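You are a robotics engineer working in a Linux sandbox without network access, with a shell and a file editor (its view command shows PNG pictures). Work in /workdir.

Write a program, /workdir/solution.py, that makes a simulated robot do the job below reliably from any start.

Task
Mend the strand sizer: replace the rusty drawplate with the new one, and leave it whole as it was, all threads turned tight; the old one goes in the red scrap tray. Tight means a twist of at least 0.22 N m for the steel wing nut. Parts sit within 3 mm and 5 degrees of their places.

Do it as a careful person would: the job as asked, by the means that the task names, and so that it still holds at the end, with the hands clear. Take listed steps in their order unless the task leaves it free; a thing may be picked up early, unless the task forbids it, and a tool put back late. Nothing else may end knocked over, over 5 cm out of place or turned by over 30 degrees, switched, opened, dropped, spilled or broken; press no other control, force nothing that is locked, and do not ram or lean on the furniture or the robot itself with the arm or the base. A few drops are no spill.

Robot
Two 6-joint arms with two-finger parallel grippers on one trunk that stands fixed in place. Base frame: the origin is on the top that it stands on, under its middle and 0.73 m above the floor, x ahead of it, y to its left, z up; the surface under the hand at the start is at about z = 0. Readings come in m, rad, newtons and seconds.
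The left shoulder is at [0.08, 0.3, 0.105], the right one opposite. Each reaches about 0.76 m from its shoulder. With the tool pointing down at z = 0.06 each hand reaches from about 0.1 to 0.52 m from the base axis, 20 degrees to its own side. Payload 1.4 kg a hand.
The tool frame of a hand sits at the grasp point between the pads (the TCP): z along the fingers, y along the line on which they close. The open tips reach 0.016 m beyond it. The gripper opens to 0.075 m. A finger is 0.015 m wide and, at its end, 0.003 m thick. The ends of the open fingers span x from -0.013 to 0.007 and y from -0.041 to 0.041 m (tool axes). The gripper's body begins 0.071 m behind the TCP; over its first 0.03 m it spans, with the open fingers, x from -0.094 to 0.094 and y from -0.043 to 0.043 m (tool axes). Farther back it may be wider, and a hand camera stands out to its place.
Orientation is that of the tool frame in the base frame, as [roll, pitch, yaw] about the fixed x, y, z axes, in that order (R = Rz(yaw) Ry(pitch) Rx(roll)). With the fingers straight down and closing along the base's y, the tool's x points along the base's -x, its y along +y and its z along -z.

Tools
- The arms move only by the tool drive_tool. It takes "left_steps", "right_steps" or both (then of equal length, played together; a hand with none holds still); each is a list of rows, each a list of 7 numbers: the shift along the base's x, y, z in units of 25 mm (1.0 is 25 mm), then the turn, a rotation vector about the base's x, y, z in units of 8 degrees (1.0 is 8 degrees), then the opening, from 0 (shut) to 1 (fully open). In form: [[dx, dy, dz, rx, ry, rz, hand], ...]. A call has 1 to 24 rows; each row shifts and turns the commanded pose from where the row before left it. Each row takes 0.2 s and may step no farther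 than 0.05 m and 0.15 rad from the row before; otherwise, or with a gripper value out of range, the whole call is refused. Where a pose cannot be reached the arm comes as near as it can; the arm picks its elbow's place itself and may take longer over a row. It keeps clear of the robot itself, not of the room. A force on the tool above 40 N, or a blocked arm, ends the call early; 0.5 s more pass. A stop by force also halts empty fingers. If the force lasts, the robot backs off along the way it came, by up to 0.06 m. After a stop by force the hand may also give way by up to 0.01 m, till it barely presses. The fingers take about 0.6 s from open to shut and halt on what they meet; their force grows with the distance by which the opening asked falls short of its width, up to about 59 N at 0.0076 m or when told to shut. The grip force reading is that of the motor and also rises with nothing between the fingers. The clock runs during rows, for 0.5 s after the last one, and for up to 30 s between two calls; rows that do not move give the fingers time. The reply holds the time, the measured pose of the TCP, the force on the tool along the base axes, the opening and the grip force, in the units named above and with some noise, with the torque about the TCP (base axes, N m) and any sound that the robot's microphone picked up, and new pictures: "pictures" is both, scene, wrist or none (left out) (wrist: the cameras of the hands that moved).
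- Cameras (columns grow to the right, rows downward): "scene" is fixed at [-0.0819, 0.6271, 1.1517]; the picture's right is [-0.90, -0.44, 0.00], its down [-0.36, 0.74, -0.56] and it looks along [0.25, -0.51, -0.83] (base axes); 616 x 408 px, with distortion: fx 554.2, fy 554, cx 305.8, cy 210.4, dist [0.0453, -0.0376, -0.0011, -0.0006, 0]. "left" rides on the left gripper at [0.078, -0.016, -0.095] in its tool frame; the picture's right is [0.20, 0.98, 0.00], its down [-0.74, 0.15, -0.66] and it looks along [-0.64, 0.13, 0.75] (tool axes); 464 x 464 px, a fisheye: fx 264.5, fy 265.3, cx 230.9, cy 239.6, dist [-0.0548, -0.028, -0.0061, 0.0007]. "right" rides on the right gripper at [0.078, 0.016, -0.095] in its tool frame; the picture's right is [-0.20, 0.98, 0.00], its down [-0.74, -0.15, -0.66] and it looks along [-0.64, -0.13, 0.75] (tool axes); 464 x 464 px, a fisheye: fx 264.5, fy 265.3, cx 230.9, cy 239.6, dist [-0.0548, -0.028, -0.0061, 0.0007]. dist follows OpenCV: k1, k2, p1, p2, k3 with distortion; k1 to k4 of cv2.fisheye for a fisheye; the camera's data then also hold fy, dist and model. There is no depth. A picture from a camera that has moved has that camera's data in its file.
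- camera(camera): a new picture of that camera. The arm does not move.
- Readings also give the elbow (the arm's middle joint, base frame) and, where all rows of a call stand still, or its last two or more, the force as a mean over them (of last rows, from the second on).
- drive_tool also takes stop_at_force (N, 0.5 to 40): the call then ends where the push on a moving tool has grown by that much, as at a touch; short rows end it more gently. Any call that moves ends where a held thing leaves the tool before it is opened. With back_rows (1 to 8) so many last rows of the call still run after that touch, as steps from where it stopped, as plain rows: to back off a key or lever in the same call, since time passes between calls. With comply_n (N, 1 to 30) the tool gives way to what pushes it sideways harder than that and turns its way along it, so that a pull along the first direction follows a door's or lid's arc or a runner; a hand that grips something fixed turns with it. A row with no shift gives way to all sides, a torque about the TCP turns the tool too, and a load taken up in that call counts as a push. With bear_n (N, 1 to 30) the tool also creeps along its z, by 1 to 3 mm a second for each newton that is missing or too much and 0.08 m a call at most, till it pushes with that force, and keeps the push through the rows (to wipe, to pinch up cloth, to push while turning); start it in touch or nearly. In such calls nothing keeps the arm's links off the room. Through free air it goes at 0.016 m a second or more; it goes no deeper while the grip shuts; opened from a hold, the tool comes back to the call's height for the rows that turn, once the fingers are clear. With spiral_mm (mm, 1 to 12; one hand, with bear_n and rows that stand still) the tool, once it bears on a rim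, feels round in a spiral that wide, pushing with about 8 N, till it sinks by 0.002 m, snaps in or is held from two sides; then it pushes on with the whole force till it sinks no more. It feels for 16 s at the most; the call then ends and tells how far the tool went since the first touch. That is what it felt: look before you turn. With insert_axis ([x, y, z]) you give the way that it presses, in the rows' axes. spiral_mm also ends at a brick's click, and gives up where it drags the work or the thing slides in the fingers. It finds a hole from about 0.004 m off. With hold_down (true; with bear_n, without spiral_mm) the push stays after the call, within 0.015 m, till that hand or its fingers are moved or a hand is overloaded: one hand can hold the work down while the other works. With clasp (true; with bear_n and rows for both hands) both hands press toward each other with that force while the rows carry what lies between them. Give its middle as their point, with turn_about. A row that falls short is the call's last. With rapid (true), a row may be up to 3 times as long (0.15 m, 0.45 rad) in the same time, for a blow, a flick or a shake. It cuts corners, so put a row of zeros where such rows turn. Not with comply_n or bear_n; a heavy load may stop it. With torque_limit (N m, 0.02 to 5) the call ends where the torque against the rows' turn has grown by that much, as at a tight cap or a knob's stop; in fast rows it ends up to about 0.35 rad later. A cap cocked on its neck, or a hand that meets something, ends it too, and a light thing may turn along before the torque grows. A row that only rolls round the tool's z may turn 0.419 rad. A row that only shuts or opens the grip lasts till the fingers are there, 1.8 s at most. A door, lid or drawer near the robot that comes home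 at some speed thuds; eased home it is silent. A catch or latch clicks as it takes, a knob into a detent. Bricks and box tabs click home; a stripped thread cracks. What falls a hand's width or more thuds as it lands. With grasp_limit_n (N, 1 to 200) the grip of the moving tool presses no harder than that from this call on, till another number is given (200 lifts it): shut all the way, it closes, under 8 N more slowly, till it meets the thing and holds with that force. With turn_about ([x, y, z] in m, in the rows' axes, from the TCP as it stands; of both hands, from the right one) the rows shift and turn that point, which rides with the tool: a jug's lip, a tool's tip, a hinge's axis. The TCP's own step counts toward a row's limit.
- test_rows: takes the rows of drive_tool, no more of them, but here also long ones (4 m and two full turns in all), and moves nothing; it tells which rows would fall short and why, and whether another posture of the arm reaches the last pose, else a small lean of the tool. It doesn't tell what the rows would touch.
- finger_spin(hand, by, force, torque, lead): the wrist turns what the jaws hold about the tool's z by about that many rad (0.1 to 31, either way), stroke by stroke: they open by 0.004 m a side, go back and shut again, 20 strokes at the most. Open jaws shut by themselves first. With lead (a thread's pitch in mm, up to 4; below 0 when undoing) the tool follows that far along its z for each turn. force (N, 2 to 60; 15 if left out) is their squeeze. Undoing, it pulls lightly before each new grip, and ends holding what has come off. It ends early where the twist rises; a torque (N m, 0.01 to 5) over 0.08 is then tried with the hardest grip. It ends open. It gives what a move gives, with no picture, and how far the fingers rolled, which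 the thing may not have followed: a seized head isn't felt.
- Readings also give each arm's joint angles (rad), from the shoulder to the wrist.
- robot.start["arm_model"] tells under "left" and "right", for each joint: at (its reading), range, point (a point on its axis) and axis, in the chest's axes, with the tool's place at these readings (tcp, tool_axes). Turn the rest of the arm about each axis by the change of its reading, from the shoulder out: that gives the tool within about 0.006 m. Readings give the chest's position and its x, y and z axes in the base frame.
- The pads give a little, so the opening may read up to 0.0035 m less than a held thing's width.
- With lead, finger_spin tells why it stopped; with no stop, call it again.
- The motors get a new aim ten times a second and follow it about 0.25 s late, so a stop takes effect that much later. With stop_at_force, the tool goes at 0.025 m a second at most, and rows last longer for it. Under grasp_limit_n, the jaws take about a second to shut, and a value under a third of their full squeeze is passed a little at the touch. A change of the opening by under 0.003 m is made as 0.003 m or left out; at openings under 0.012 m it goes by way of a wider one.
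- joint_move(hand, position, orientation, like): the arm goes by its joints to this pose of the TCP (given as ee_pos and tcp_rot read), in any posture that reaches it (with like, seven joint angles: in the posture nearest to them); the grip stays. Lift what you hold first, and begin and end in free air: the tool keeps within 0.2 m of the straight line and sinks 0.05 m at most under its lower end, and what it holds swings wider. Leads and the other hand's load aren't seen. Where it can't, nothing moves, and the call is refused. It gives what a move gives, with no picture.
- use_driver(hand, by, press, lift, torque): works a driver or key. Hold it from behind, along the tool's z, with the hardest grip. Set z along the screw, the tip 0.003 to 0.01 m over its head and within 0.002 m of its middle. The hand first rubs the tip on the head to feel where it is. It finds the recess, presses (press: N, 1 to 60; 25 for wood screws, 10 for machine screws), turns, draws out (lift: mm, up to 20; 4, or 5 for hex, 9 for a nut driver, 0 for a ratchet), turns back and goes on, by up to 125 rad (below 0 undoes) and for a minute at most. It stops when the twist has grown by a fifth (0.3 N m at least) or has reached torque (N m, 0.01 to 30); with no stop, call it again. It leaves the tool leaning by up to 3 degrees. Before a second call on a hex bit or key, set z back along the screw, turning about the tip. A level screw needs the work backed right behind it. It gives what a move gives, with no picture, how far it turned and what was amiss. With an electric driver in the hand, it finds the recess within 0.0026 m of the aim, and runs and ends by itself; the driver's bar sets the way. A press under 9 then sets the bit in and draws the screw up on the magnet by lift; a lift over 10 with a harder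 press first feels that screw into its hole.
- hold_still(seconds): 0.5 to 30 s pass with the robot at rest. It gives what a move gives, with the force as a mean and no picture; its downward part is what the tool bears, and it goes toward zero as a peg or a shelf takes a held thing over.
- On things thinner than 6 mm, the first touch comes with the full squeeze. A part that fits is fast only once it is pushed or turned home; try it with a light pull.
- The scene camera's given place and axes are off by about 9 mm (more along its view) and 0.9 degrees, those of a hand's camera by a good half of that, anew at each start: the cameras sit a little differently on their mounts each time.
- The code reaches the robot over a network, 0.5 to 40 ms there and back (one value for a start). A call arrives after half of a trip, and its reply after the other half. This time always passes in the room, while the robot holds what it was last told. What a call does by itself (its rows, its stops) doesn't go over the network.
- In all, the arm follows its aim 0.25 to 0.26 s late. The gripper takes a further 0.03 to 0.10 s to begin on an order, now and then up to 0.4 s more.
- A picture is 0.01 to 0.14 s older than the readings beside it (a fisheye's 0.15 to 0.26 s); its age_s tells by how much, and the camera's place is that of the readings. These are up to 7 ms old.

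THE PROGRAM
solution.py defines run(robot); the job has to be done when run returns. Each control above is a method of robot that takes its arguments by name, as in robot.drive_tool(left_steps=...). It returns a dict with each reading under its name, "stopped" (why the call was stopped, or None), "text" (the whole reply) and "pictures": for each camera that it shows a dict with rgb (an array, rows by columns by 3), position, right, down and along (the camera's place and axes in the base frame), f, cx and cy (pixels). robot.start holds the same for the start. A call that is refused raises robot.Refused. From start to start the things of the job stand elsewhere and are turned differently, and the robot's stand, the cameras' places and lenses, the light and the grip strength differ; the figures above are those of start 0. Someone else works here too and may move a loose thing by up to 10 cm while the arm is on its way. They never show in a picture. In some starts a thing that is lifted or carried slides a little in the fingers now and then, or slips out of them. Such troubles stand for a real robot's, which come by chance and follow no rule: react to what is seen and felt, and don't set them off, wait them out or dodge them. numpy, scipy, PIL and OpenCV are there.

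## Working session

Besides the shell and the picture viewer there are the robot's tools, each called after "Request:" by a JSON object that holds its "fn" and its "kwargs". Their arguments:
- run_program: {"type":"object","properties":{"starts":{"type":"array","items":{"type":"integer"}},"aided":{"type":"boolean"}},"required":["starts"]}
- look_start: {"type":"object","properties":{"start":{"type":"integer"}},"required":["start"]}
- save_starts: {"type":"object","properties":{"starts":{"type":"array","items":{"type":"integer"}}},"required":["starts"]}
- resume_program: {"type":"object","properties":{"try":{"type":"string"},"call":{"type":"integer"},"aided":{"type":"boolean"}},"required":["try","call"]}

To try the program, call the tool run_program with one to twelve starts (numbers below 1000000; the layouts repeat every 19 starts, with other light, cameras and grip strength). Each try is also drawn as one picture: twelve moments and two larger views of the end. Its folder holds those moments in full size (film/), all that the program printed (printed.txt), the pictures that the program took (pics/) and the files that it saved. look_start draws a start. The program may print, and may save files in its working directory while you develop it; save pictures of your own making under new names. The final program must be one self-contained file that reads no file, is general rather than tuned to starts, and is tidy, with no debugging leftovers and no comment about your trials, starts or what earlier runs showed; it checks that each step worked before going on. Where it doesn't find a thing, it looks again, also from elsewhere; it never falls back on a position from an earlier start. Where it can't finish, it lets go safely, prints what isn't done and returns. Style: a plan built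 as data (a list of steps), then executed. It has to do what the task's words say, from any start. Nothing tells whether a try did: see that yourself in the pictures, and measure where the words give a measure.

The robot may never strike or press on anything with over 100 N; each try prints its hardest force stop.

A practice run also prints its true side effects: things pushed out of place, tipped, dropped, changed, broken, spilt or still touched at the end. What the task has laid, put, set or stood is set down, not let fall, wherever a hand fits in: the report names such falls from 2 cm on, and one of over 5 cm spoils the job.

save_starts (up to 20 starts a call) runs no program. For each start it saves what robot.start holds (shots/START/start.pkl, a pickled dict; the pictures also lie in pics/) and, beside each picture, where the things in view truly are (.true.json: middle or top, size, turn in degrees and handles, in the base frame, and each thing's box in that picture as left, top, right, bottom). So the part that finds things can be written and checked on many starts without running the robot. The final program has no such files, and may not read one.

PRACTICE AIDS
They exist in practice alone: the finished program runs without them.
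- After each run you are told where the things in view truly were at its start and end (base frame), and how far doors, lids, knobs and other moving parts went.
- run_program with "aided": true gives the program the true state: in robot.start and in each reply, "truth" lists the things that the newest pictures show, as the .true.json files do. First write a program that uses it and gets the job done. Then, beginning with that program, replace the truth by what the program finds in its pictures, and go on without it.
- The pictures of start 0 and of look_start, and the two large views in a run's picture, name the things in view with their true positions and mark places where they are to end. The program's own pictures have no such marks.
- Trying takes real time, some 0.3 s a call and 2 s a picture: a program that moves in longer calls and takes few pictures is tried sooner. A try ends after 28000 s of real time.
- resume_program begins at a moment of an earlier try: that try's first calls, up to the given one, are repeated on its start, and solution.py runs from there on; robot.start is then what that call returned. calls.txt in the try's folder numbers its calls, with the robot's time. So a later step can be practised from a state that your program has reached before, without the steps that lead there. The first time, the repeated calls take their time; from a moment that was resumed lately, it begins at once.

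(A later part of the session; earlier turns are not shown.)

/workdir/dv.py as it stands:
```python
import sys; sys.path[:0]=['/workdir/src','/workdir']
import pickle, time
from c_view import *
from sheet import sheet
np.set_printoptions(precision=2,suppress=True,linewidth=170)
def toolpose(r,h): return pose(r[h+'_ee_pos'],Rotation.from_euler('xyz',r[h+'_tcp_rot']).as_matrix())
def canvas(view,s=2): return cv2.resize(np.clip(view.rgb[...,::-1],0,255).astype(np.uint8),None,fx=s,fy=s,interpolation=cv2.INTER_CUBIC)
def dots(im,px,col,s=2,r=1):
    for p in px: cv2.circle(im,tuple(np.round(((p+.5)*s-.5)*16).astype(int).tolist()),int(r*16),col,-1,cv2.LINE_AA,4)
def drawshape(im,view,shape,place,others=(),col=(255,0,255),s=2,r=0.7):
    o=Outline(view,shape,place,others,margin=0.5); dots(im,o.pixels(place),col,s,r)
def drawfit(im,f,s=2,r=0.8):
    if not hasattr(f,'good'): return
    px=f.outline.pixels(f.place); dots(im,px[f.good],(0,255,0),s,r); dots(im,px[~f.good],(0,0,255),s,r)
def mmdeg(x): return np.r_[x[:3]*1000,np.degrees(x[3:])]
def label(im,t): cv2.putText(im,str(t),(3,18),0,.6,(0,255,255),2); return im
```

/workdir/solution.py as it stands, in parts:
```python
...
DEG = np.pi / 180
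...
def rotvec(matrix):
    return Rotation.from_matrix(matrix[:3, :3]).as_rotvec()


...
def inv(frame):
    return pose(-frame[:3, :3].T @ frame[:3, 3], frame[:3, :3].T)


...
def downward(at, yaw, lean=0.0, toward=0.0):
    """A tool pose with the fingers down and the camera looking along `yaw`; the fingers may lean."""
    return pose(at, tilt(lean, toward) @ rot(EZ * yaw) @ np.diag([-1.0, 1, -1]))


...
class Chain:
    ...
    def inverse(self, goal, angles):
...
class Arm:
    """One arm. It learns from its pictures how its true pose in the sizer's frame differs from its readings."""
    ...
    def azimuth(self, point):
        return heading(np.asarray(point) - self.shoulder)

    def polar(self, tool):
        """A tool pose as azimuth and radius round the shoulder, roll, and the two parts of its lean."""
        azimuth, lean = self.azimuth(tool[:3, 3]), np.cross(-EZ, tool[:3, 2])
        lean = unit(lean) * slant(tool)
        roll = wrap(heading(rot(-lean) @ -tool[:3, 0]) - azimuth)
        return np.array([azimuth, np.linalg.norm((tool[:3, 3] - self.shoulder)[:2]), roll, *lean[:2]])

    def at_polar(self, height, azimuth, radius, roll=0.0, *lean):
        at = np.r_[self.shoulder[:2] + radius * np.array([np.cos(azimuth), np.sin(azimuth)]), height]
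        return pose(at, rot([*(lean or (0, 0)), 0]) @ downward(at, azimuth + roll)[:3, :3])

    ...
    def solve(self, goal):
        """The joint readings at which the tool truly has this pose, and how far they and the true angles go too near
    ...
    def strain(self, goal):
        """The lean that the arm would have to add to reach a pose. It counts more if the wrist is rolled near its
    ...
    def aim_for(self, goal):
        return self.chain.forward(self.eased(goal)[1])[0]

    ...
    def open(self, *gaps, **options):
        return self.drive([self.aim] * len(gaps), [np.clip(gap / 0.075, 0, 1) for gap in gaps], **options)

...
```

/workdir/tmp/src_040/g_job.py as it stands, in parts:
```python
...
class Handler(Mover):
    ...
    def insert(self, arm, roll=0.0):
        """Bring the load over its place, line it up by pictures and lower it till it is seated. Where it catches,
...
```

```bash
cd /workdir && sed -n 800,900p src/g_job.py && cat src/f_bench.py
```

```text
                self.park(arm)
        for part in self.bench.parts.values():
            if part.place is None and not self.holder(part) and not (part is self.bench.new and self.bench.racked):
                self.seek(part)
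                if part.off_seat() < 4 * MM:
                    part.place, part.mounted = pose(part.seat[:3, 3], part.place if part.round else None), True

    def attempt(self, action, *arguments):
        """Do something, and anew after each trouble. Tells whether it is done."""
        for tried in range(16):
            try:
                if tried:
                    self.recover(afresh=tried % 3 == 0)
                action(*arguments)
                return True
            except (Trouble, self.robot.Refused, ValueError, cv2.error) as trouble:
                print(f"Trouble: {trouble}")
                import traceback; traceback.print_exc() if not isinstance(trouble, Trouble) else 0  # dev
        return False

    def let_go(self):
        """Set down what is held, and draw both hands back."""
        self.clear_hands()
        for arm in self.arms:
            if arm.load:
                self.park(arm)
        self.withdraw()


PLAN = [
    ("survey", None),
    ("unscrew", "right wing nut"),
    ("unscrew", "left wing nut"),
    ("take_off", "left collar"),
    ("take_off", "right collar"),
    ("take_off", "clamp bar"),
    ("scrap", "rusty plate"),
    ("put_on", "new plate"),
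    ("put_on", "clamp bar"),
    ("put_on", "right collar"),
    ("put_on", "left collar"),
    ("screw_on", "left wing nut"),
    ("screw_on", "right wing nut"),
    ("withdraw", None),
]


def run(robot):
    job = Job(robot)
    for index, (step, name) in enumerate(PLAN):
        if not job.attempt(getattr(job, step), *([job.bench.parts[name]] if name else [])):
            job.attempt(job.let_go)
            left = (" ".join(filter(None, entry)).replace("_", " ") for entry in PLAN[index:])
            print("Not done:", "; ".join(left))
            return
    print("The sizer is mended, and the rusty plate lies in the scrap tray.")
from e_arm import *  # dev


# ---------------------------------------------------------------- what is known of the bench

def on_top(shift, turn, rise=0.3 * MM):
    """The doubt of a thing that stands on a level top."""
    return spread([shift, shift, rise], [0.2 * DEG, 0.2 * DEG, turn])


def at_cells(cells, points):
    """The values of a map of the bench under these points."""
    index = np.round((points[..., :2] + SPAN) / CELL).astype(int).clip(0, len(cells) - 1)
    return cells[index[..., 1], index[..., 0]]


def plain_cells(view):
    """The cells that show nothing but the bench's plain top, and those that show the brighter paper of the leaflet."""
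    level, tinted = cv2.GaussianBlur(view.rgb.mean(2), (0, 0), 1.0), np.linalg.norm(view.tint, axis=2)
    near = view.overhead(level * (tinted < 0.13))[np.linalg.norm(GRID, axis=2) < 0.2]
    if (near > 60).sum() < 200:
        return np.zeros((2, *GRID.shape[:2]), bool)
    level /= np.median(near[near > 60])
    ripple = cv2.morphologyEx(level, cv2.MORPH_GRADIENT, np.ones((3, 3), np.uint8))
    masks = (tinted < 0.13) & (level > 0.6) & (level < 1.3) & (ripple < 0.14), (tinted < 0.25) & (level > 1.2)
    close = np.linalg.norm(GRID - view.pose[:3, 3], axis=2) < 2.2 * view.pose[2, 3]
    bare, paper = (view.overhead(mask.astype(np.uint8)) * close for mask in masks)
    return cv2.morphologyEx(bare, cv2.MORPH_OPEN, np.ones((9, 9), np.uint8)) > 0, paper > 0


def patches(view, mask, height):
    """The patches of a mask, laid on a level plane: the middle, the long axis (as y) and the sides of each."""
    flat = cv2.morphologyEx(view.overhead(mask, height), cv2.MORPH_CLOSE, np.ones((3, 3), np.uint8))
    for contour in cv2.findContours(flat, cv2.RETR_EXTERNAL, cv2.CHAIN_APPROX_SIMPLE)[0]:
        middle, sides, angle = cv2.minAreaRect(contour)
        yaw = wrap(angle * DEG + (sides[0] > sides[1]) * np.pi / 2, np.pi)
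        yield pose([*(np.array(middle) * CELL - SPAN), 0]) @ spin(yaw), (np.sort(sides) + 1) * CELL


def match(view, shape, seen, doubt, others, wide):
    """Fit a shape near a pose in the camera's frame. On a small shape, edges are sought close by only."""
    reaches = (8, 5, 3, 2, 1.5) if np.ptp(shape.corners, axis=0).max() > 0.06 else (4, 3, 2, 1.5)
    start = seen @ search([(view, seen, others)], shape, doubt) if wide else seen
    return Fit(view, shape, start, doubt, others, reaches)


def sighting(view, shape, place, doubt, others, wide=False):
    """Fit a shape near a pose on the bench. The fit's `found` is the pose at which it is seen."""
    seen = inv(view.pose) @ place
    doubt = doubt + moved_doubt(inv(seen), view.doubt)
    fit = match(view, shape, seen, doubt, view.among(others), wide)
    fit.found = view.pose @ fit.place
    return fit


def best_of(fits, least):
    good = (fit for fit in fits if fit.match >= least and fit.firm >= least / 2 and fit.count >= 15)
    return max(good, key=lambda fit: fit.match, default=None)


def spot(view, shape, colour, height, size, others=(), least=0.6):
    """Look for a shape anywhere in a picture, starting from the patches of a colour that have about this size."""
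    guesses = [(abs(np.log(sides / size)).sum(), place) for place, sides in patches(view, view.coloured(colour), height)
               if 0.45 * size[1] < sides[1] < 1.6 * size[1] + 0.02 and 0.4 * size[0] < sides[0] < 2.5 * size[0] + 0.02
               and not any(other.colour == colour and other.distance(place[:3, 3]) < 8 * MM for other in others)]
    return best_of((sighting(view, shape, place, on_top(4 * MM + 0.05 * size[1], 6 * DEG), others, wide=True)
                    for _, place in sorted(guesses, key=lambda guess: guess[0])[:3]), least)


class Bench:
    """Where the things are, in the sizer's frame, and which cells of the bench were seen bare."""

    def __init__(self):
        self.sizer, self.robot = Thing("sizer", FRAME + STUDS), Thing("robot", ROBOT, pose())
        self.tray, self.rack = Thing("scrap tray", TRAY, looks=TRAY_HULL), Thing("plate rack", RACK)
        self.leaflet = Thing("leaflet", LEAFLET, berth=LEAFLET_BERTH)
        parts = [nut("right wing nut", -STUD_Y), nut("left wing nut", STUD_Y), collar("right collar", -STUD_Y),
                 collar("left collar", STUD_Y), bar("clamp bar"), plate("rusty plate", OLD_PLATE, (0, -25, 25)),
                 plate("new plate", NEW_PLATE, (-38, 38, 0))]
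        self.parts = {part.name: part for part in parts}
        self.new = self.parts["new plate"]
        self.new.place, self.new.mounted, self.racked = None, False, True
        self.bare, self.shunned = np.zeros(GRID.shape[:2], bool), []

    def things(self, *but):
        """The things whose places are known. None is, till the sizer is found."""
        things = [self.sizer, self.tray, self.rack, self.leaflet, *self.parts.values()] * (self.sizer.place is not None)
        return [thing for thing in things if thing.place is not None and thing not in but]

    def forget(self, part):
        """From now on, a part's place is not known. Tells the one that it had."""
        part.last_place, part.place, part.mounted = part.place, None, False
        self.racked &= part is not self.new
        return part.last_place

    def landmark(self):
        """The sizer with the parts on it that cannot turn, as one shape, and all other things."""
        fixed = [part for part in self.parts.values() if part.mounted and part.pieces is not NUT]
        pieces = [piece for part in fixed for piece in placed(part.pieces, part.place)]
        return Shape(*self.sizer.pieces, *pieces), self.things(self.sizer, *fixed)

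    def clearances(self, points, *but):
        """How close each point comes to the things on the bench."""
        return np.min([thing.distance(points) for thing in [self.robot, *self.things()] if thing not in but], axis=0)

    def clearance(self, points, *but):
        return self.clearances(points, *but).min()

    def charted(self):
        """The cells of which it is known what stands there."""
        near = [thing.distance(GRID + EZ * thing.low[0, 2]) < 30 * MM
                for thing in self.things() if thing.place[2, 3] < 0.01]
        return np.any([cv2.dilate(self.bare.astype(np.uint8), np.ones((5, 5), np.uint8)), *near], axis=0)

    def elbow_room(self, reserved):
        """How far each cell is from all that is not bare bench, or too close to a loose part."""
        free = self.bare & (self.robot.distance(GRID) > 15 * MM)
        for at in self.shunned:
            free &= np.linalg.norm(GRID - at, axis=2) > 0.03
        for thing in self.things() + reserved:
            if thing.place[2, 3] < 0.01:
                free &= thing.distance(GRID) > (30 * MM if isinstance(thing, Part) else 5 * MM)
        return cv2.distanceTransform(free.astype(np.uint8), cv2.DIST_L2, 5) * CELL

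    # ---- seeing

    @staticmethod
    def know_fingers(arm, view):
        """Learn from the fingers in a picture how the camera sits on the hand."""
        hand, doubt = arm.expect(arm.hand_at)
        fit = match(view, fingers(arm.gap), hand, doubt, [(PALM, hand)], np.trace(doubt[:3, :3]) > (2 * MM) ** 2)
        if fit.match > 0.6:
            arm.learn(arm.hand_at, fit)

    def look(self, arm, just_gripped=False):
        """Take a hand picture, and learn from it where the hand is and how it holds its load."""
        view = arm.picture()
        if arm.gap > 0.07:
            self.know_fingers(arm, view)
        view.blinds = [(fingers(arm.gap), arm.hand), (PALM, arm.hand)]
        view.pose, view.doubt = arm.expect(arm.camera_at)
        if arm.load:
            self.feel_plate(arm, view, just_gripped) if arm.load.thin else self.feel(arm, view)
            view.blinds.append((arm.load.shape, arm.hand @ arm.held))
        if self.sizer.place is not None:
            self.locate(arm, view)
            self.bare |= plain_cells(view)[0]
        return view

    def locate(self, arm, view):
        shape, others = self.landmark()
        unsure = np.trace(view.doubt[:3, :3]) > (4 * MM) ** 2
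        for wide in (True,) if unsure else (False, True):
            fit = sighting(view, shape, pose(), spread(0.5 * MM, 0.2 * DEG), others, wide)
            located = fit.match > 0.6 and fit.count > 80
            view.located = located  # dev
            if located:
                arm.learn(lambda state: inv(arm.camera_at(state)), fit)
                view.pose, view.doubt = arm.expect(arm.camera_at)
            if located or len(fit.outline.points) < 100:
                return

    def feel(self, arm, view):
        """See how the load sits in the fingers: as it did, or a little aside, or else slid down and swung."""
        part, seen = arm.load, arm.hand @ arm.held
        others = view.among(self.things())
        for slid, (along, down, swing) in enumerate([(0.7, 0.25, 0.7), (1.5, 0.5, 1), (1.5, 4, 6)]):
            doubt = spread(np.array([along, 0.4, down]) * MM, np.array([0.5, swing, 4 if part.round else 0.7]) * DEG)
            doubt = moved_doubt(pose(turn=inv(arm.held)), doubt)
            fit = best_of((match(view, part.shape, seen @ spin(turn), doubt, others, slid) for turn in part.wobble),
                          part.likeness)
            view.felt = fit is not None and (slid or np.linalg.norm((fit.place - seen)[:3, 3]) < 1.6 * MM)  # dev
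            if fit and (slid or np.linalg.norm((fit.place - seen)[:3, 3]) < 1.6 * MM):
                arm.held = inv(arm.hand) @ fit.place
                return

    def feel_plate(self, arm, view, just_gripped):
        """A held plate shows only its edge, and a slide looks much like a shift sideways. So the first picture tells
        how it sits between the pads, and later on it can only have slid or swung in its own plane."""
        shape, others = self.looks(arm.load, arm.tool @ arm.held), view.among(self.things())

        def fit(shift, turn, wide, swing=0):
            held = pose(turn=rot(EY * swing * DEG)) @ arm.held
            doubt = moved_doubt(inv(held), spread(np.array(shift) * MM, np.array(turn) * DEG))
            return match(view, shape, arm.hand @ held, doubt, others, wide)

        if just_gripped:
            least, fits = 50, [fit((1.5, 0.6, 0.3), (0.8, 0.5, 0.8), True)]
        else:
            still = fit((0.3, 0.05, 0.3), (0.08, 0.3, 0.08), False)
            least, swings = max(1.7 * still.count, 90), (0, -18, 18, -36, 36) if still.match < 0.6 else ()
            fits = [fit((1.5, 0.05, 4), (0.08, 6, 0.08), True, swing) for swing in swings]
        best = max(fits, key=lambda fit: fit.count, default=None)
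        view.felt = (0 if just_gripped else still.count, [fit.count for fit in fits])  # dev
        if best and best.count > least:
            arm.held = inv(arm.hand) @ best.place

    def find_leaflet(self, views):
        """Find the foot of the standing leaflet: a strip of paper with bare bench before it and at its ends."""
        tally = sum(paper * 1.0 - bare for bare, paper in map(plain_cells, views)).clip(-1, 1).astype(np.float32)
        best, (depth, width) = 1.2, LEAFLET_FOOT
        reach = np.arange(-104, 105) * CELL
        for yaw in np.arange(0, 360, 3) * DEG:
            x, y, _ = np.moveaxis(carry(spin(-yaw), np.stack(np.meshgrid(reach, reach, [0]), -1)[:, :, 0]), -1, 0)
            foot = (abs(y) < width) & (abs(x - 0.02) < 0.02)
            rim = (abs(y) < width + 0.03) & (abs(x - 0.005) < 0.035) & ~foot
            score = cv2.filter2D(tally, -1, foot / foot.sum() - rim / rim.sum(), borderType=cv2.BORDER_CONSTANT)
            if score.max() > best:
                best = score.max()
                self.leaflet.place = pose(GRID.reshape(-1, 3)[score.argmax()]) @ spin(yaw) @ pose(EX * depth)

    def looks(self, thing, place):
        return NEW_PLATE_STANDING if thing is self.new and abs(place[2, 0]) < 0.3 else thing.looks

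    def outfit(self, thing):
        """What to look for to find a thing, and what else is about: the rack and its plate count as one."""
        if self.racked and thing in (self.rack, self.new):
            return self.rack, Shape(*RACK, *placed(NEW_PLATE_STANDING.pieces, RACKED)), self.things(self.rack, self.new)
        return thing, self.looks(thing, thing.place), self.things(thing)

    def note(self, thing, fit):
        if fit:
            thing.place = upright(fit.found) if slant(fit.found) < 3 * DEG else fit.found
            if thing.pieces is NUT and abs(thing.lowest(thing.place)) < 6 * MM:
                # A nut hardly shows how far off it is, but it lies on the bench.
                ray = carry(thing.place, thing.middle) - fit.outline.view.pose[:3, 3]
                thing.place = shifted(thing.place, -ray * thing.lowest(thing.place) / ray[2])
            if self.racked and thing is self.rack:
                turned = self.new.place is not None and self.new.place[:3, 0] @ thing.place[:3, 0] < 0
                self.new.place = thing.place @ RACKED @ spin(np.pi * turned)
        return fit is not None

    def follow(self, view, thing):
        """Look for a thing about where it was."""
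        thing, shape, others = self.outfit(thing)
        for wide in (False, True):
            doubt = thing.doubt(thing.place, *((8 * MM, 6 * DEG, 3 * MM) if wide else (2 * MM, 2 * DEG, MM)))
            fits = (sighting(view, shape, thing.place @ spin(turn), doubt, others, wide) for turn in thing.wobble)
            if self.note(thing, best_of(fits, thing.likeness)):
                return True
        return False

    def hidden(self, view, part):
        """Whether other things stand between the camera and most of a part."""
        seen, bare = (len(Outline(view, part.shape, inv(view.pose) @ part.place, view.among(things)).points)
                      for things in (self.things(self.rack, part), []))
        return seen < bare / 2

    def hemmed_in(self, part):
        return not part.mounted and self.clearance(carry(part.place, part.points), part) < 25 * MM

    def find(self, views, thing):
        """Look for a thing anywhere in some pictures."""
        thing, shape, others = self.outfit(thing)
        height, size = 0.6 * thing.size[2], np.sort(thing.size[:2])
        fits = (spot(view, shape, thing.colour, height, size, others, 0.4) for view in views)
        fits = [fit for fit in fits if fit and fit.match > 0.6 and fit.count > 90]
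        return self.note(thing, max(fits, key=lambda fit: fit.firm * fit.match * fit.count, default=None))

    def seated(self, view, part, seat, play=0.5 * MM):
        """Whether a part is seen to sit in a seat, which leaves it some play to slide along and to lean."""
        doubt = spread([0.5 * MM, play, 2 * MM], np.array([1.5, 1.3 + 0.4 * play / MM, 1]) * DEG)
        shape = self.looks(part, seat) if part.thin else part.shape
        leeway = (2.7 * MM + 0.7 * play, 2 * MM + 3 * play, 3 * MM)
        fits = [sighting(view, shape, seat, doubt, self.things(part), wide) for wide in (False, True)]
        fits = [fit for fit in fits if fit.match > 0.7 and fit.count > 25
                and (abs(carry(inv(seat) @ fit.found, part.points) - part.points) < leeway).all()]
        return self.note(part, max(fits, key=lambda fit: fit.match, default=None))

    def follow_nut(self, view, part):
        """See how a nut stands on its stud."""
        doubt, places = on_top(0.3 * MM, 5 * DEG, 2 * MM), [part.place @ spin(turn * DEG) for turn in range(0, 180, 10)]
        fit = best_of((sighting(view, part.shape, place, doubt, self.things(part)) for place in places), part.likeness)
        if fit:
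            part.place = pose([*part.home[:2, 3], fit.found[2, 3]], upright(fit.found))
        return fit is not None

    # ---- looking for a part that has slipped or was moved

    def expected(self, view, solid):
        """What each second pixel should show, if the things were these solids: the point, how far it is, and its
        colour (-1 for the bench)."""
        pixels = np.stack(np.meshgrid(*[np.arange(0, count, 2.0) for count in view.size]), axis=-1)
        things = view.blinds + [(solid(thing), inv(view.pose) @ thing.place) for thing in (self.robot, *self.things())]
        rays = view.rays(pixels.reshape(-1, 2))
        depth, colour = np.hstack([cast(things, some) for some in np.array_split(rays, 12)])
        ways = rays @ view.pose[:3, :3].T
        floor = view.pose[2, 3] / np.maximum(-ways[:, 2], 1e-3)
        colour, depth = np.where(floor < depth, -1, colour), np.minimum(depth, floor)
        colour[~view.shows(pixels).ravel() | (-ways[:, 2] < 0.55)] = COLOURS.index("black")
        return [values.reshape(pixels.shape[:2] + values.shape[1:])
                for values in (view.pose[:3, 3] + ways * depth[:, None], depth, colour)]

    def oddities(self, view, part):
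        """Where a picture shows something that could be this part, and no known thing: areas and points.
        Steel shows only by its edges, so it is not sought close to those of the leaflet."""
        steel = part.colour == "steel"
        points, depth, colour = self.expected(view, lambda thing: thing.berth if steel else thing.shape)

        def within(codes, margin):
            return cv2.erode(np.isin(colour, codes).astype(np.uint8), np.ones((margin, margin), np.uint8))

        others = [COLOURS.index(name) for name in ("wood", "green", "red") if name != part.colour]
        if steel:
            grey = cv2.erode((np.linalg.norm(view.tint, axis=2) < 0.2).astype(np.uint8), np.ones((3, 3), np.uint8))
            edges = cv2.morphologyEx(np.log(view.smooth.mean(2) + 20), cv2.MORPH_GRADIENT, np.ones((3, 3), np.uint8))
            odd = grey[::2, ::2] * (((edges[::2, ::2] - 0.09) / 0.1).clip(0, 1) * within([-1], 5) + within(others, 3))
            odd *= (colour != -1) | at_cells(self.charted(), points)
        else:
            odd = view.coloured(part.colour)[::2, ::2] * within([-1, *others], 3)
        area = odd * (2 * depth / view.focal[0]) ** 2 * (abs(points) < 0.45).all(-1)
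        points, area, found = points[area > 0], area[area > 0], []
        while len(area) and len(found) < 3:
            seeds = points[::1 + len(points) // 300]
            near = np.linalg.norm((seeds[:, None] - points)[..., :2], axis=2) < 0.6 * part.size.max()
            near = near[(near @ area).argmax()]
            middle = np.average(points[near], 0, area[near])
            found.append((area[near].sum(), np.r_[middle[:2], np.median(points[near, 2])]))
            points, area = points[~near], area[~near]
        return [(size, at) for size, at in found if size > (8 * MM) ** 2]

    def tops(self, at, reach):
        """The heights of the level tops near a point on which something could lie."""
        around = at + np.array(box(*[(-reach, 0, reach)] * 2, [0]))
        heights = np.zeros(len(around))
        for thing in self.things(self.leaflet):
            inside = carry(inv(thing.place), around)[:, None, :2]
            under = ((inside > thing.low[:, :2]) & (inside < thing.high[:, :2])).all(2)
            under &= ((thing.high - thing.low)[:, :2].min(1) > 10 * MM) & (thing.place[2, 2] > 0.99)
            heights = np.maximum(heights, (under * (thing.high[:, 2] + thing.place[2, 3])).max(1))
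        return np.unique(heights.round(3))

    def guesses(self, part, at):
        """The poses in which a part could lie near a point. Of those that look alike, it is the least turned one."""
        before = heading(part.last_place[:3, 1]) - np.pi / 2
        return [pose([*at[:2], height]) @ spin(before + (yaw - period / 2) * DEG) @ part.laid(turn)
                for height in self.tops(at, 0.08 * part.size.max() + 2 * MM)
                for turn, period in part.rests for yaw in range(0, period, 12)]

    def possible(self, part, place):
        """Whether a part at this pose would not be sunk into the bench or into another thing."""
        points = carry(place, part.points)
        sunk = [thing.shape.holds(carry(inv(thing.place), points), 3 * MM) for thing in self.things(part, self.leaflet)]
        return part.lowest(place) > -6 * MM and np.any(sunk, axis=0).mean() < 0.15

    def identify(self, views, part, guesses):
        """Find out from close pictures whether a part lies near one of these poses."""
        step = max(part.size.max() / 40, MM)
        others = [thing for thing in self.things(part) if thing.distance(guesses[0][:3, 3]) < part.size.max()]
        shifts, ranking = np.array(box(*[np.arange(-10, 11) * step] * 2, [0])), []
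        for guess in guesses if views else ():
            places = np.tile(guess, (len(shifts), 1, 1))
            places[:, :3, 3] += shifts
            lines = [Outline(view, part.looks, inv(view.pose) @ guess, view.among(others), 150) for view in views]
            score = sum((likeness(line, inv(line.view.pose) @ places, 1.5 * step / MM)
                         for line in lines if len(line.points) > 20), np.zeros(len(places))) / len(views)
            ranking.append((score.max(), places[score.argmax()]))
        best, found = 0, None
        for score, place in sorted(ranking, key=lambda guess: -guess[0])[:6 if part.round else 4]:
            if not part.round:
                sights = [(view, inv(view.pose) @ place, view.among(others)) for view in views]
                doubt = part.doubt(place, 2 * step, 5 * DEG, 3 * step, 9 * DEG)
                place = place @ search(sights, part.looks, doubt, 7, 600)
            doubt = part.doubt(place, 1.5 * MM, 5 * DEG, MM, 2 * DEG)
            fits = [sighting(view, part.looks, place, doubt, self.things(part)) for view in views]
            seen = np.mean([min(fit.match, 3 * fit.firm) for fit in fits if len(fit.outline.points) > 20] or 0)
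            print('      guess', round(score, 2), np.round([(fit.match, fit.firm, fit.count) for fit in fits], 2).tolist(), (place[:3, 3] / MM).round(), np.degrees(np.arccos(place[2, 2].clip(-1, 1))).round()) if DEBUG else 0  # dev
            fit = max(fits, key=lambda fit: fit.match * fit.count)
            if seen > 0.3 + 0.25 * part.likeness and seen + score > best and self.possible(part, fit.found):
                best, found = seen + score, fit
        self.last = best, found  # dev
        if self.note(part, found) and part.thin:
            self.tell_ends(views, part)
        return found is not None

    @staticmethod
    def tell_ends(views, plate):
        """See from the holes in a plate's face which way round it lies."""
        lopsided = 0
        for view in views:
            pits = cv2.morphologyEx(np.log(view.smooth.mean(2) + 8), cv2.MORPH_BLACKHAT, np.ones((13, 13), np.uint8))
            lopsided += view.sample(pits, view.project(carry(inv(view.pose) @ plate.place, HOLES))) ** 2 @ HOLES[:, 1]
        print('      lopsided', lopsided)  # dev
        plate.place = plate.place @ spin(np.pi * (lopsided < 0))
DEBUG = False  # dev
```

```bash
cd /workdir && cat src/d_things.py
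```

```text
from c_view import *  # dev


# ---------------------------------------------------------------- the things of the job (mm)
# The sizer's frame serves as the room's: its origin is on the bench under the sizer's middle, y runs along the
# clamp bar to the left, z up. A loose part's origin is the middle of its underside.

STUD_Y, STUD_TOP, POST_TOP, THREAD_TOP, PITCH = 74 * MM, 125 * MM, 80 * MM, 117.5 * MM, 1.25 * MM
TIP = 15.5 * MM


def chamfered(x, y, z, cut):
    return box(both(x), both(y - cut), (z,)) + box(both(x - cut), both(y), (z,))


def placed(pieces, place):
    return [(carry(place, np.array(corners) * MM) / MM, colour) for corners, colour in pieces]


FRAME = [(box(both(44.8), both(124.9), (1.5, 22.2)), "wood")]
FRAME += [(box(both(16.8), (47 * s, 91.7 * s), (22.2, 80)), "wood") for s in (-1, 1)]
STUDS = [(drum(4, (80, 122), 74 * s, 12) + drum(2.7, (125,), 74 * s, 12), "steel") for s in (-1, 1)]
BAR = [(box(both(17), both(91.9), (0, 16)), "green")]
COLLAR = [(drum(11, (0, 14.2)), "brass")]
WING = [(8, 3.4), (10.9, 2.9), (17.2, 5.7), (24.5, 16.2), (21.3, 22.9), (13.7, 20.7), (8, 10)]
NUT = [(drum(9.45, (0, 11.3)), "steel")]
NUT += [([(r * s, y, z) for r, z in WING for y in both(1.5)], "steel") for s in (-1, 1)]
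OLD_PLATE, NEW_PLATE = ([(box(both(1.5), both(55), (0, 55)), colour)] for colour in ("rust", "steel"))
# A plate's holes lie in this strip, and grow wider toward its y.
HOLES = np.array(box([0], np.arange(-40, 41), np.arange(23, 33))) * MM
# Standing on wood, the new plate mirrors it: only its top edge stands out.
NEW_PLATE_STANDING = Shape((box(both(1.5), both(55), (54.9, 55)), "grey"),
                           (box(both(1.5), both(55), (0, 54.9)), "wood"))
RACK = [(box(both(24.9), both(75), (0, 5)), "wood")]
RACK += [(box((2 * s, 13.8 * s), both(57.7), (5, 20.5)), "wood") for s in (-1, 1)]
RACKED = pose(EZ * 6 * MM)
TRAY = [(box(both(58), both(83), (0, 4)), "red")]
TRAY += [(box((57 * s, 60 * s), both(84), (0, 30)), "red") for s in (-1, 1)]
TRAY += [(box(both(60), (82 * s, 85 * s), (0, 30)), "red") for s in (-1, 1)]
TRAY_HULL = [(chamfered(57.7, 83, 1, 7) + chamfered(60.1, 84.6, 28, 7), "red")]
# The leaflet stands like a tent. It is given a berth at its ends, and more at its ridge, where the wrist passes.
LEAFLET_FOOT = np.array([96.5, 210]) * MM
LEAFLET = [(box(both(96.5), both(210), [0]) + box([0], both(210), [268]), "grey")]
LEAFLET_BERTH = [(box(both(max(96.5 - 0.36 * z, 55)), both(235 + z / 5), (z, z + 30)), "grey")
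                 for z in range(0, 270, 30)]
ROBOT = [(drum(48, (0, 70)), "black"), (drum(26, (70, 600)), "black")]
ROBOT += [(box((15, 105), (255 * s, 345 * s), (0, 240)), "black") for s in (-1, 1)]
ROBOT += [(box((22, 98), (198 * s, 402 * s), (0, 5)), "black") for s in (-1, 1)]

# A finger's cross-sections in the tool's frame: z, x from, x to, y from, y to.
FINGER = np.array([(15.4, -6.7, 5.1, 0, 2.9), (-10.7, -29.2, 5.1, 0.6, 7.35), (-54.4, -61.6, 5.5, 3.6, 25.1)])
PALM = Shape((box((-90, 15), both(75), (-130, -50)), "black"))


def finger_cuts(gap, side, sections=FINGER):
    return [box((a, b), side * (gap / MM / 2 + np.array([c, d])), (z,)) for z, a, b, c, d in sections]


def fingers(gap):
    cuts = [finger_cuts(gap, side) for side in (-1, 1)]
    return Shape(*[(finger[k] + finger[k + 1], "black") for finger in cuts for k in (0, 1)])


def finger_edges(gap):
    """Points along the edges of the fingers' ends."""
    return np.vstack([np.linspace(*finger_cuts(gap, side)[:2], 20).reshape(-1, 3) for side in (-1, 1)]) * MM


def hand_points(gap):
    """Points all over the hand, in the tool's frame: the fingers with a wide berth, its body, wrist and camera."""
    points = []
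    for t in np.linspace(0, 1, 9):
        ys = gap / MM / 2 + np.array([3.6 * t, 2.9 + 24 * t])
        points += box(np.linspace(-6.7 - 87.3 * t, 5.3, 2 + int(4 * t)), (*ys, *-ys), (15.4 - 81.4 * t,))
    points += box(np.linspace(-94, 7, 6), np.linspace(-50, 50, 6), (-66,))
    points += box((-94, -44, 7), (-50, 0, 50), np.arange(-100, -230, -30))
    points += box((35, 62, 92), (-30, 0, 30), (-82, -115))
    return np.array(points) * MM


class Thing:
    """Something on the bench: its shape, how it looks, the room that it is given, and its pose if that is known."""

    def __init__(self, name, pieces, place=None, looks=None, berth=None):
        self.name, self.pieces, self.place, self.colour = name, pieces, place, pieces[0][1]
        self.shape, self.looks, self.berth = (Shape(*(solid or pieces)) for solid in (pieces, looks, berth))
        self.low, self.high = (np.array([edge(corners, axis=0) for corners, _ in self.berth.pieces]) * MM
                               for edge in (np.min, np.max))
        self.size, self.middle = self.high.max(0) - self.low.min(0), (self.high.max(0) + self.low.min(0)) / 2
        # A nut mirrors what is round it and has thin wings: less of it shows, and only at the right turn.
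        self.likeness, self.wobble = (0.42, np.arange(-20, 21, 10) * DEG) if pieces is NUT else (0.6, [0])

    def distance(self, points):
        """How far points are from the boxes round the thing's pieces."""
        inside = carry(inv(self.place), points)[..., None, :]
        return np.linalg.norm(inside - inside.clip(self.low, self.high), axis=-1).min(-1)

    def doubt(self, place, shift, turn, rise, tip=0.2 * DEG):
        """The doubt of a pose on a level top, in the thing's own frame."""
        return moved_doubt(pose(self.middle, inv(place)), spread([shift, shift, rise], [tip, tip, turn]))

    def laid(self, turn):
        """The pose in which the thing, turned like this, touches a level top with its middle over the origin."""
        corners = carry(pose(turn=turn), self.shape.corners - self.middle)
        return pose(-EZ * corners[:, 2].min(), turn) @ pose(-self.middle)


class Grasp:
    """The tool's pose in a part's frame, and the part's width there.

    A makeshift grasp only serves to set up a part that lies turned as `lay` tells.
    """

    def __init__(self, tool, width, makeshift=0.0, spare=21 * MM, lay=np.eye(3)):
        self.tool, self.width, self.makeshift, self.lay = tool, width, makeshift, lay
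        self.opening = min(width + spare, 0.075)


class Part(Thing):
    """A part that belongs at `home`, sinks to `seat` by its weight, and is free once its underside is above `entry`.

    `rests` are the ways in which it can lie: a turn, and after how many degrees round the vertical it looks the same.
    `pinches` are for a part that lies anyhow: the line on which the fingers close, a point on it, the width there,
    and how far the fingertips go beyond that line.
    """

    def __init__(self, name, pieces, bores, home, entry, grasps, rests, pinches):
        super().__init__(name, pieces, pose(home), pieces + bores)
        self.home, self.entry, self.grasps, self.rests, self.pinches = pose(home), entry, grasps, rests, pinches
        self.seat, self.mounted, self.fell, self.last_place = self.home, True, False, self.home
        self.tried, self.tries = [], 0
        self.round, self.thin = self.size.max() < 0.06, self.size.min() < 0.005
        corners = self.shape.corners
        self.points = np.linspace(corners, corners * (1, -1, 1), 1 if self.round else 15).reshape(-1, 3)

    last_known = property(lambda self: carry(self.last_place, self.middle))

    def lowest(self, place):
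        return carry(place, self.shape.corners)[:, 2].min()

    def off_seat(self):
        """How far the part is from its seat, whichever way round it is."""
        middle = np.linalg.norm(carry(self.place, self.middle) - carry(self.seat, self.middle))
        turn = slant(self.place) if self.round else max(slant(self.place), abs(self.place[1, 0]))
        return middle + turn * self.size.max() / 2

    def makeshifts(self):
        """Grasps from above for the part as it lies."""
        down = -self.place[2, :3]
        for rank, (across, at, width, deepest) in enumerate(self.pinches):
            along, shorts = unit(down - across * (across @ down)), np.linspace(0, max(deepest, 2), 4)
            for y, pitch, short in product((-across, across), (0, -15, 15, -30, 30, -40, 40), shorts):
                z = rot(across * pitch * DEG) @ along
                tool = pose(at + z * ((deepest - short) * MM - TIP), np.column_stack([np.cross(y, z), y, z]))
                if z @ down > 0.72 and not self.shape.holds(carry(tool, finger_edges((width + 1) * MM))).any():
                    for spare in (21, 9):
                        cost = 2 + 0.6 * rank + 0.01 * abs(pitch) + 0.3 * short + 0.04 * (21 - spare)
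                        yield Grasp(tool, width * MM, cost, spare * MM, self.place[:3, :3])


def grasps_across(hold, width):
    """Grasps across a long part: at its middle or a little aside, upright or leaning along it."""
    return [Grasp(downward((0, -way * aside * MM, hold), way * np.pi / 2, lean * DEG, way * np.pi / 2), width)
            for way in (-1, 1) for aside in (0, 15) for lean in (-10, -5, 0, 5, 10, 15)]


def nut(name, y):
    grasps = [Grasp(downward(EZ * 19.5 * MM, yaw), 19 * MM) for yaw in (0, np.pi)]
    rests = [(np.eye(3), 180), (rot(EX * 121 * DEG), 360)]
    rests += [(rot(EX * 90 * DEG) @ rot(EZ * roll * DEG), 360) for roll in (-19, 0, 19)]
    pinches = [(EZ, EZ * 5.6 * MM, 11.3, -0.5), (EY, EZ * 5.6 * MM, 19, 2), (EX, EZ * 16.2 * MM, 49, 8)]
    part = Part(name, NUT, [(drum(4.1, (-0.1, 11.4)), "black")], (0, y, 110 * MM), STUD_TOP, grasps, rests, pinches)
    part.place, part.seat = part.home @ spin(np.pi / 2), pose((0, y, THREAD_TOP))
    return part


def collar(name, y):
    grasps = [Grasp(downward(EZ * 18.5 * MM, yaw * DEG), 21.4 * MM) for yaw in range(0, 360, 30)]
    rests = [(np.eye(3), 1), (rot(EX * 90 * DEG), 180)]
    pinches = [(EZ, EZ * 7.1 * MM, 14.2, -0.5), (EX, EZ * 7.1 * MM, 21.4, 6)]
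    return Part(name, COLLAR, [], (0, y, 96 * MM), STUD_TOP, grasps, rests, pinches)


def bar(name):
    bores = [(drum(4.7, (-0.1, 16.1), y), "black") for y in both(74)]
    rests = [(np.eye(3), 180), (rot(EY * 90 * DEG), 180)]
    pinches = [(across, np.array([0, y, 8]) * MM, width, depth)
               for y in (0, -30, 30) for across, width, depth in ((EX, 34, 5), (EZ, 16, 0))]
    return Part(name, BAR, bores, (0, 0, POST_TOP), STUD_TOP, grasps_across(19.5 * MM, 34 * MM), rests, pinches)


def plate(name, pieces, asides):
    rests = [(np.eye(3), 180), (rot(EY * 90 * DEG), 180)]
    pinches = [(EZ, np.array([0, y, 27.5]) * MM, 55, 4.5) for y in asides]
    return Part(name, pieces, [], (0, 0, 24.3 * MM), POST_TOP, grasps_across(50 * MM, 3 * MM), rests, pinches)
```

```bash
cd /workdir && grep -h "out of reach\|would meet\|fall short\|falls short" -r runs/03[0-9]*/out.txt | sed 's/^ *! [0-9]* //' | cut -c1-260 | sort | uniq -c | sort -rn | head -20; grep -l test_rows *.py tmp/*.py | head; cat tmp/stub0.py; cat src/a_geom.py | sed -n 1,200p
```

```text
      9 Trouble: the left arm would meet the robot
      7 ['left hand out of reach, approached as far as the arm can: row 4 (row 4: the arm would meet the ']
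      7 Trouble: the right arm would meet the robot
      5 Trouble: the right arm was stopped: out of reach
      4 ['right hand out of reach, approached as far as the arm can: row 3 (row 3: the arm would meet the']
      4 ['right hand out of reach, approached as far as the arm can: row 1 (row 1: the arm would meet the']
      3 ['left hand out of reach, approached as far as the arm can: row 2 (row 2: the arm would meet the ']
      2 ['right hand out of reach, approached as far as the arm can: row 2 (row 2: the arm would meet the']
      2 Trouble: the left arm was stopped: out of reach
      1 {'stopped': None, 'text': 'left hand would fall short: row 2 (row 2: the arm would meet the other arm; short by 0.046 m and 0.035 rad; no clear posture reaches the last pose from here; it does with the tool turned by [-0.262, -0.07, 0.0] rad about the base axe
      1 ['right hand out of reach, approached as far as the arm can: row 5 (row 5: the arm would meet the']
      1 ['right hand out of reach, approached as far as the arm can: row 4 (row 4: the arm would meet the']
      1 ['left hand would fall short: row 2 (row 2: the arm would meet the other arm; short by 0.046 m an']
      1 ['left hand out of reach, approached as far as the arm can: row 1 (row 1: the arm would meet the ']
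import sys,os; sys.path.insert(0,'/workdir'); sys.path.insert(0,'/workdir/tmp')
import dev
def run(robot):
    dev.run_steps(robot,0,99)
from contextlib import suppress
from copy import copy
from itertools import chain, product

import cv2
import numpy as np
from scipy.spatial import ConvexHull
from scipy.spatial.transform import Rotation

MM = 0.001
DEG = np.pi / 180
EX, EY, EZ = np.eye(3)


# ---------------------------------------------------------------- rigid motions

def rot(vector):
    return Rotation.from_rotvec(np.array(vector, float)).as_matrix()


def rotvec(matrix):
    return Rotation.from_matrix(matrix[:3, :3]).as_rotvec()


def pose(at=(0, 0, 0), turn=None):
    out = np.eye(4)
    out[:3, 3] = at
    if turn is not None:
        out[:3, :3] = turn[:3, :3]
    return out


def inv(frame):
    return pose(-frame[:3, :3].T @ frame[:3, 3], frame[:3, :3].T)


def carry(frame, points):
    return np.asarray(points, float) @ frame[:3, :3].T + frame[:3, 3]


def motion(six):
    """The rigid motion of a shift and a rotation vector."""
    return pose(six[:3], rot(six[3:]))


def six_of(frame):
    return np.r_[frame[:3, 3], rotvec(frame)]


def apart(one, other, lever):
    """How far two poses are from each other, with 1 rad counted as `lever`."""
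    return np.linalg.norm(six_of(inv(one) @ other) * np.repeat([1, lever], 3))


def spin(angle):
    return pose(turn=rot(EZ * angle))


def shifted(frame, by):
    return pose(frame[:3, 3] + by, frame)


def unit(vector):
    return vector / (np.linalg.norm(vector, axis=-1, keepdims=True) + 1e-12)


def wrap(angle, period=2 * np.pi):
    return (angle + period / 2) % period - period / 2


def slant(frame):
    """The angle between a frame's z and the vertical."""
    return np.arccos(min(abs(frame[2, 2]), 1))


def tipping(place):
    """The angle by which a frame's z has turned away from pointing up."""
    return np.arccos(place[2, 2].clip(-1, 1))


def upright(place):
    """A pose turned the shortest way till its z points up."""
    return pose(place[:3, 3], rot(unit(np.cross(place[:3, 2], EZ)) * tipping(place)) @ place[:3, :3])


def levelled(tool):
    """A tool pose turned about its own x till the fingers close along a level line."""
    return tool @ pose(turn=rot(EX * np.arctan2(tool[2, 1], -tool[2, 2])))


def heading(vector):
    return np.arctan2(vector[1], vector[0])


def tilt(lean, toward):
    """The turn that makes downward fingers lean toward a heading."""
    return rot(lean * np.array([np.sin(toward), -np.cos(toward), 0]))


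def downward(at, yaw, lean=0.0, toward=0.0):
    """A tool pose with the fingers down and the camera looking along `yaw`; the fingers may lean."""
    return pose(at, tilt(lean, toward) @ rot(EZ * yaw) @ np.diag([-1.0, 1, -1]))
```

```bash
cd /workdir && cat > tmp/probe_stub.py <<'EOF'
import sys,os,time,pickle; sys.path.insert(0,'/workdir'); sys.path.insert(0,'/workdir/tmp')
from dv import *
from g_job import *
def rows_of(arm,aims):
    rows,at=[],arm.aim
    for aim in aims:
        step=np.r_[aim[:3,3]-at[:3,3],rotvec(aim@inv(at))];at=aim
        rows.append([*(step[:3]/.025),*(step[3:]/(8*DEG)),1.0])
    return rows
def run(robot):
    s=int(os.getcwd().split('start')[-1]);rng=np.random.default_rng(s)
    arms=[Arm(robot,x) for x in('left','right')];out=[];t0=time.time()
    arm=arms[s%2];sg=1 if arm.side=='left' else -1
    while len(out)<700 and time.time()-t0<420:
        x,y,z=rng.uniform(.03,.19),sg*rng.uniform(-.13,.16),rng.choice([.02,.06,.11])
        roll=rng.uniform(-140,140)*DEG;lean=rng.choice([0,0,10,20,35])*DEG;toward=rng.uniform(-np.pi,np.pi)
        at=np.array([x,y,z]);tool=downward(at,arm.azimuth(at)+roll,lean,toward)
        if arm.strain(tool)>1e-3: continue
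        az,rad=arm.polar(tool)[:2]
        safe=arm.at_polar(.13,-sg*30*DEG,.25,roll)
        mid=arm.at_polar(.13,-sg*30*DEG,.25,roll/2)
        aims=[arm.aim_for(p) for p in (mid,safe)]+[tool]
        r=robot.test_rows(**{arm.side+'_steps':rows_of(arm,aims)})
        out.append(dict(side=arm.side,tool=tool,angles=arm.chain.inverse(tool,arm.solve(tool)[0]),text=r['text'],keys=list(r)))
    pickle.dump(out,open('probe.pkl','wb'))
    print(len(out),time.time()-t0,out[0]['keys'])
    for o in out[:8]: print(o['tool'][:3,3],o['text'][:400])
EOF
cp tmp/probe_stub.py solution.py
```

```text
(no output)
```

Request:
{"fn": "run_program", "kwargs": {"starts": [2,3], "aided": true}}

```text
start 2: the program crashed; ended at 2 s after 33 calls; force stops 0; side effects: none; picture: runs/041_start2/film.png
truly, at the start (base frame, m): new drawplate middle [0.28, -0.19, 0.034], turned -90.0 degrees; green clamp bar middle [0.28, 0.06, 0.088], turned -90.0 degrees; brass collar middle [0.28, 0.134, 0.103], turned -90.0 degrees; brass collar middle [0.28, -0.014, 0.103], turned -90.0 degrees; steel wing nut middle [0.28, 0.134, 0.122], turned -90.0 degrees; steel wing nut middle [0.28, -0.014, 0.122], turned -90.0 degrees; rusty drawplate middle [0.28, 0.06, 0.052], turned -90.0 degrees; sizer scrap top [0.3, 0.32, 0.004], turned -90.0 degrees; red scrap tray middle [0.3, 0.32, 0.015], turned -90.0 degrees; leaflet middle [0.592, -0.07, 0.133], turned -71.0 degrees
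truly, at the end (base frame, m): new drawplate middle [0.28, -0.19, 0.034], turned -90.0 degrees; green clamp bar middle [0.28, 0.06, 0.088], turned -90.0 degrees; brass collar middle [0.28, 0.134, 0.103], turned -90.0 degrees; brass collar middle [0.28, -0.014, 0.103], turned -90.0 degrees; steel wing nut middle [0.28, 0.134, 0.122], turned -90.0 degrees; steel wing nut middle [0.28, -0.014, 0.122], turned -90.0 degrees; rusty drawplate middle [0.28, 0.06, 0.052], turned -90.0 degrees; sizer scrap top [0.3, 0.32, 0.004], turned -90.0 degrees; red scrap tray middle [0.3, 0.32, 0.015], turned -90.0 degrees; leaflet middle [0.592, -0.07, 0.133], turned -71.0 degrees
Traceback (most recent call last):
  File "solution.py", line 22, in run
    aims=[arm.aim_for(p) for p in (mid,safe)]+[tool]
          ~~~~~~~~~~~^^^
  File "/workdir/src/e_arm.py", line 193, in aim_for
    return self.chain.forward(self.eased(goal)[1])[0]
                              ~~~~~~~~~~^^^^^^
  File "/workdir/src/e_arm.py", line 178, in eased
    raise Trouble(f"the {self.side} arm does not reach a pose")
e_arm.Trouble: the left arm does not reach a pose

start 3: the program crashed; ended at 5 s after 166 calls; force stops 0; side effects: none; picture: runs/041_start3/film.png
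truly, at the start (base frame, m): new drawplate middle [0.23, -0.29, 0.034], turned -90.0 degrees; green clamp bar middle [0.23, -0.04, 0.088], turned -90.0 degrees; brass collar middle [0.23, 0.034, 0.103], turned -90.0 degrees; brass collar middle [0.23, -0.114, 0.103], turned -90.0 degrees; steel wing nut middle [0.23, 0.034, 0.122], turned -90.0 degrees; steel wing nut middle [0.23, -0.114, 0.122], turned -90.0 degrees; rusty drawplate middle [0.23, -0.04, 0.052], turned -90.0 degrees; sizer scrap top [0.25, 0.22, 0.004], turned -90.0 degrees; red scrap tray middle [0.25, 0.22, 0.015], turned -90.0 degrees; leaflet middle [0.49, -0.01, 0.133], turned -89.0 degrees; narrow key stave middle [0.335, 0.72, 0.073], turned 180.0 degrees
truly, at the end (base frame, m): new drawplate middle [0.23, -0.29, 0.034], turned -90.0 degrees; green clamp bar middle [0.23, -0.04, 0.088], turned -90.0 degrees; brass collar middle [0.23, 0.034, 0.103], turned -90.0 degrees; brass collar middle [0.23, -0.114, 0.103], turned -90.0 degrees; steel wing nut middle [0.23, 0.034, 0.122], turned -90.0 degrees; steel wing nut middle [0.23, -0.114, 0.122], turned -90.0 degrees; rusty drawplate middle [0.23, -0.04, 0.052], turned -90.0 degrees; sizer scrap top [0.25, 0.22, 0.004], turned -90.0 degrees; red scrap tray middle [0.25, 0.22, 0.015], turned -90.0 degrees; leaflet middle [0.49, -0.01, 0.133], turned -89.0 degrees; narrow key stave middle [0.335, 0.72, 0.073], turned 180.0 degrees
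Traceback (most recent call last):
  File "solution.py", line 22, in run
    aims=[arm.aim_for(p) for p in (mid,safe)]+[tool]
          ~~~~~~~~~~~^^^
  File "/workdir/src/e_arm.py", line 193, in aim_for
    return self.chain.forward(self.eased(goal)[1])[0]
                              ~~~~~~~~~~^^^^^^
  File "/workdir/src/e_arm.py", line 178, in eased
    raise Trouble(f"the {self.side} arm does not reach a pose")
e_arm.Trouble: the right arm does not reach a pose
```

```bash
cd /workdir && python3 - <<'EOF'
s=open('tmp/probe_stub.py').read()
s=s.replace("        aims=[arm.aim_for(p) for p in (mid,safe)]+[tool]\n","        try: aims=[arm.aim_for(p) for p in (mid,safe)]+[tool]\n        except Trouble: continue\n").replace("len(out)<700","len(out)<1500")
open('tmp/probe_stub.py','w').write(s)
EOF
cp tmp/probe_stub.py solution.py
```

```text
(no output)
```

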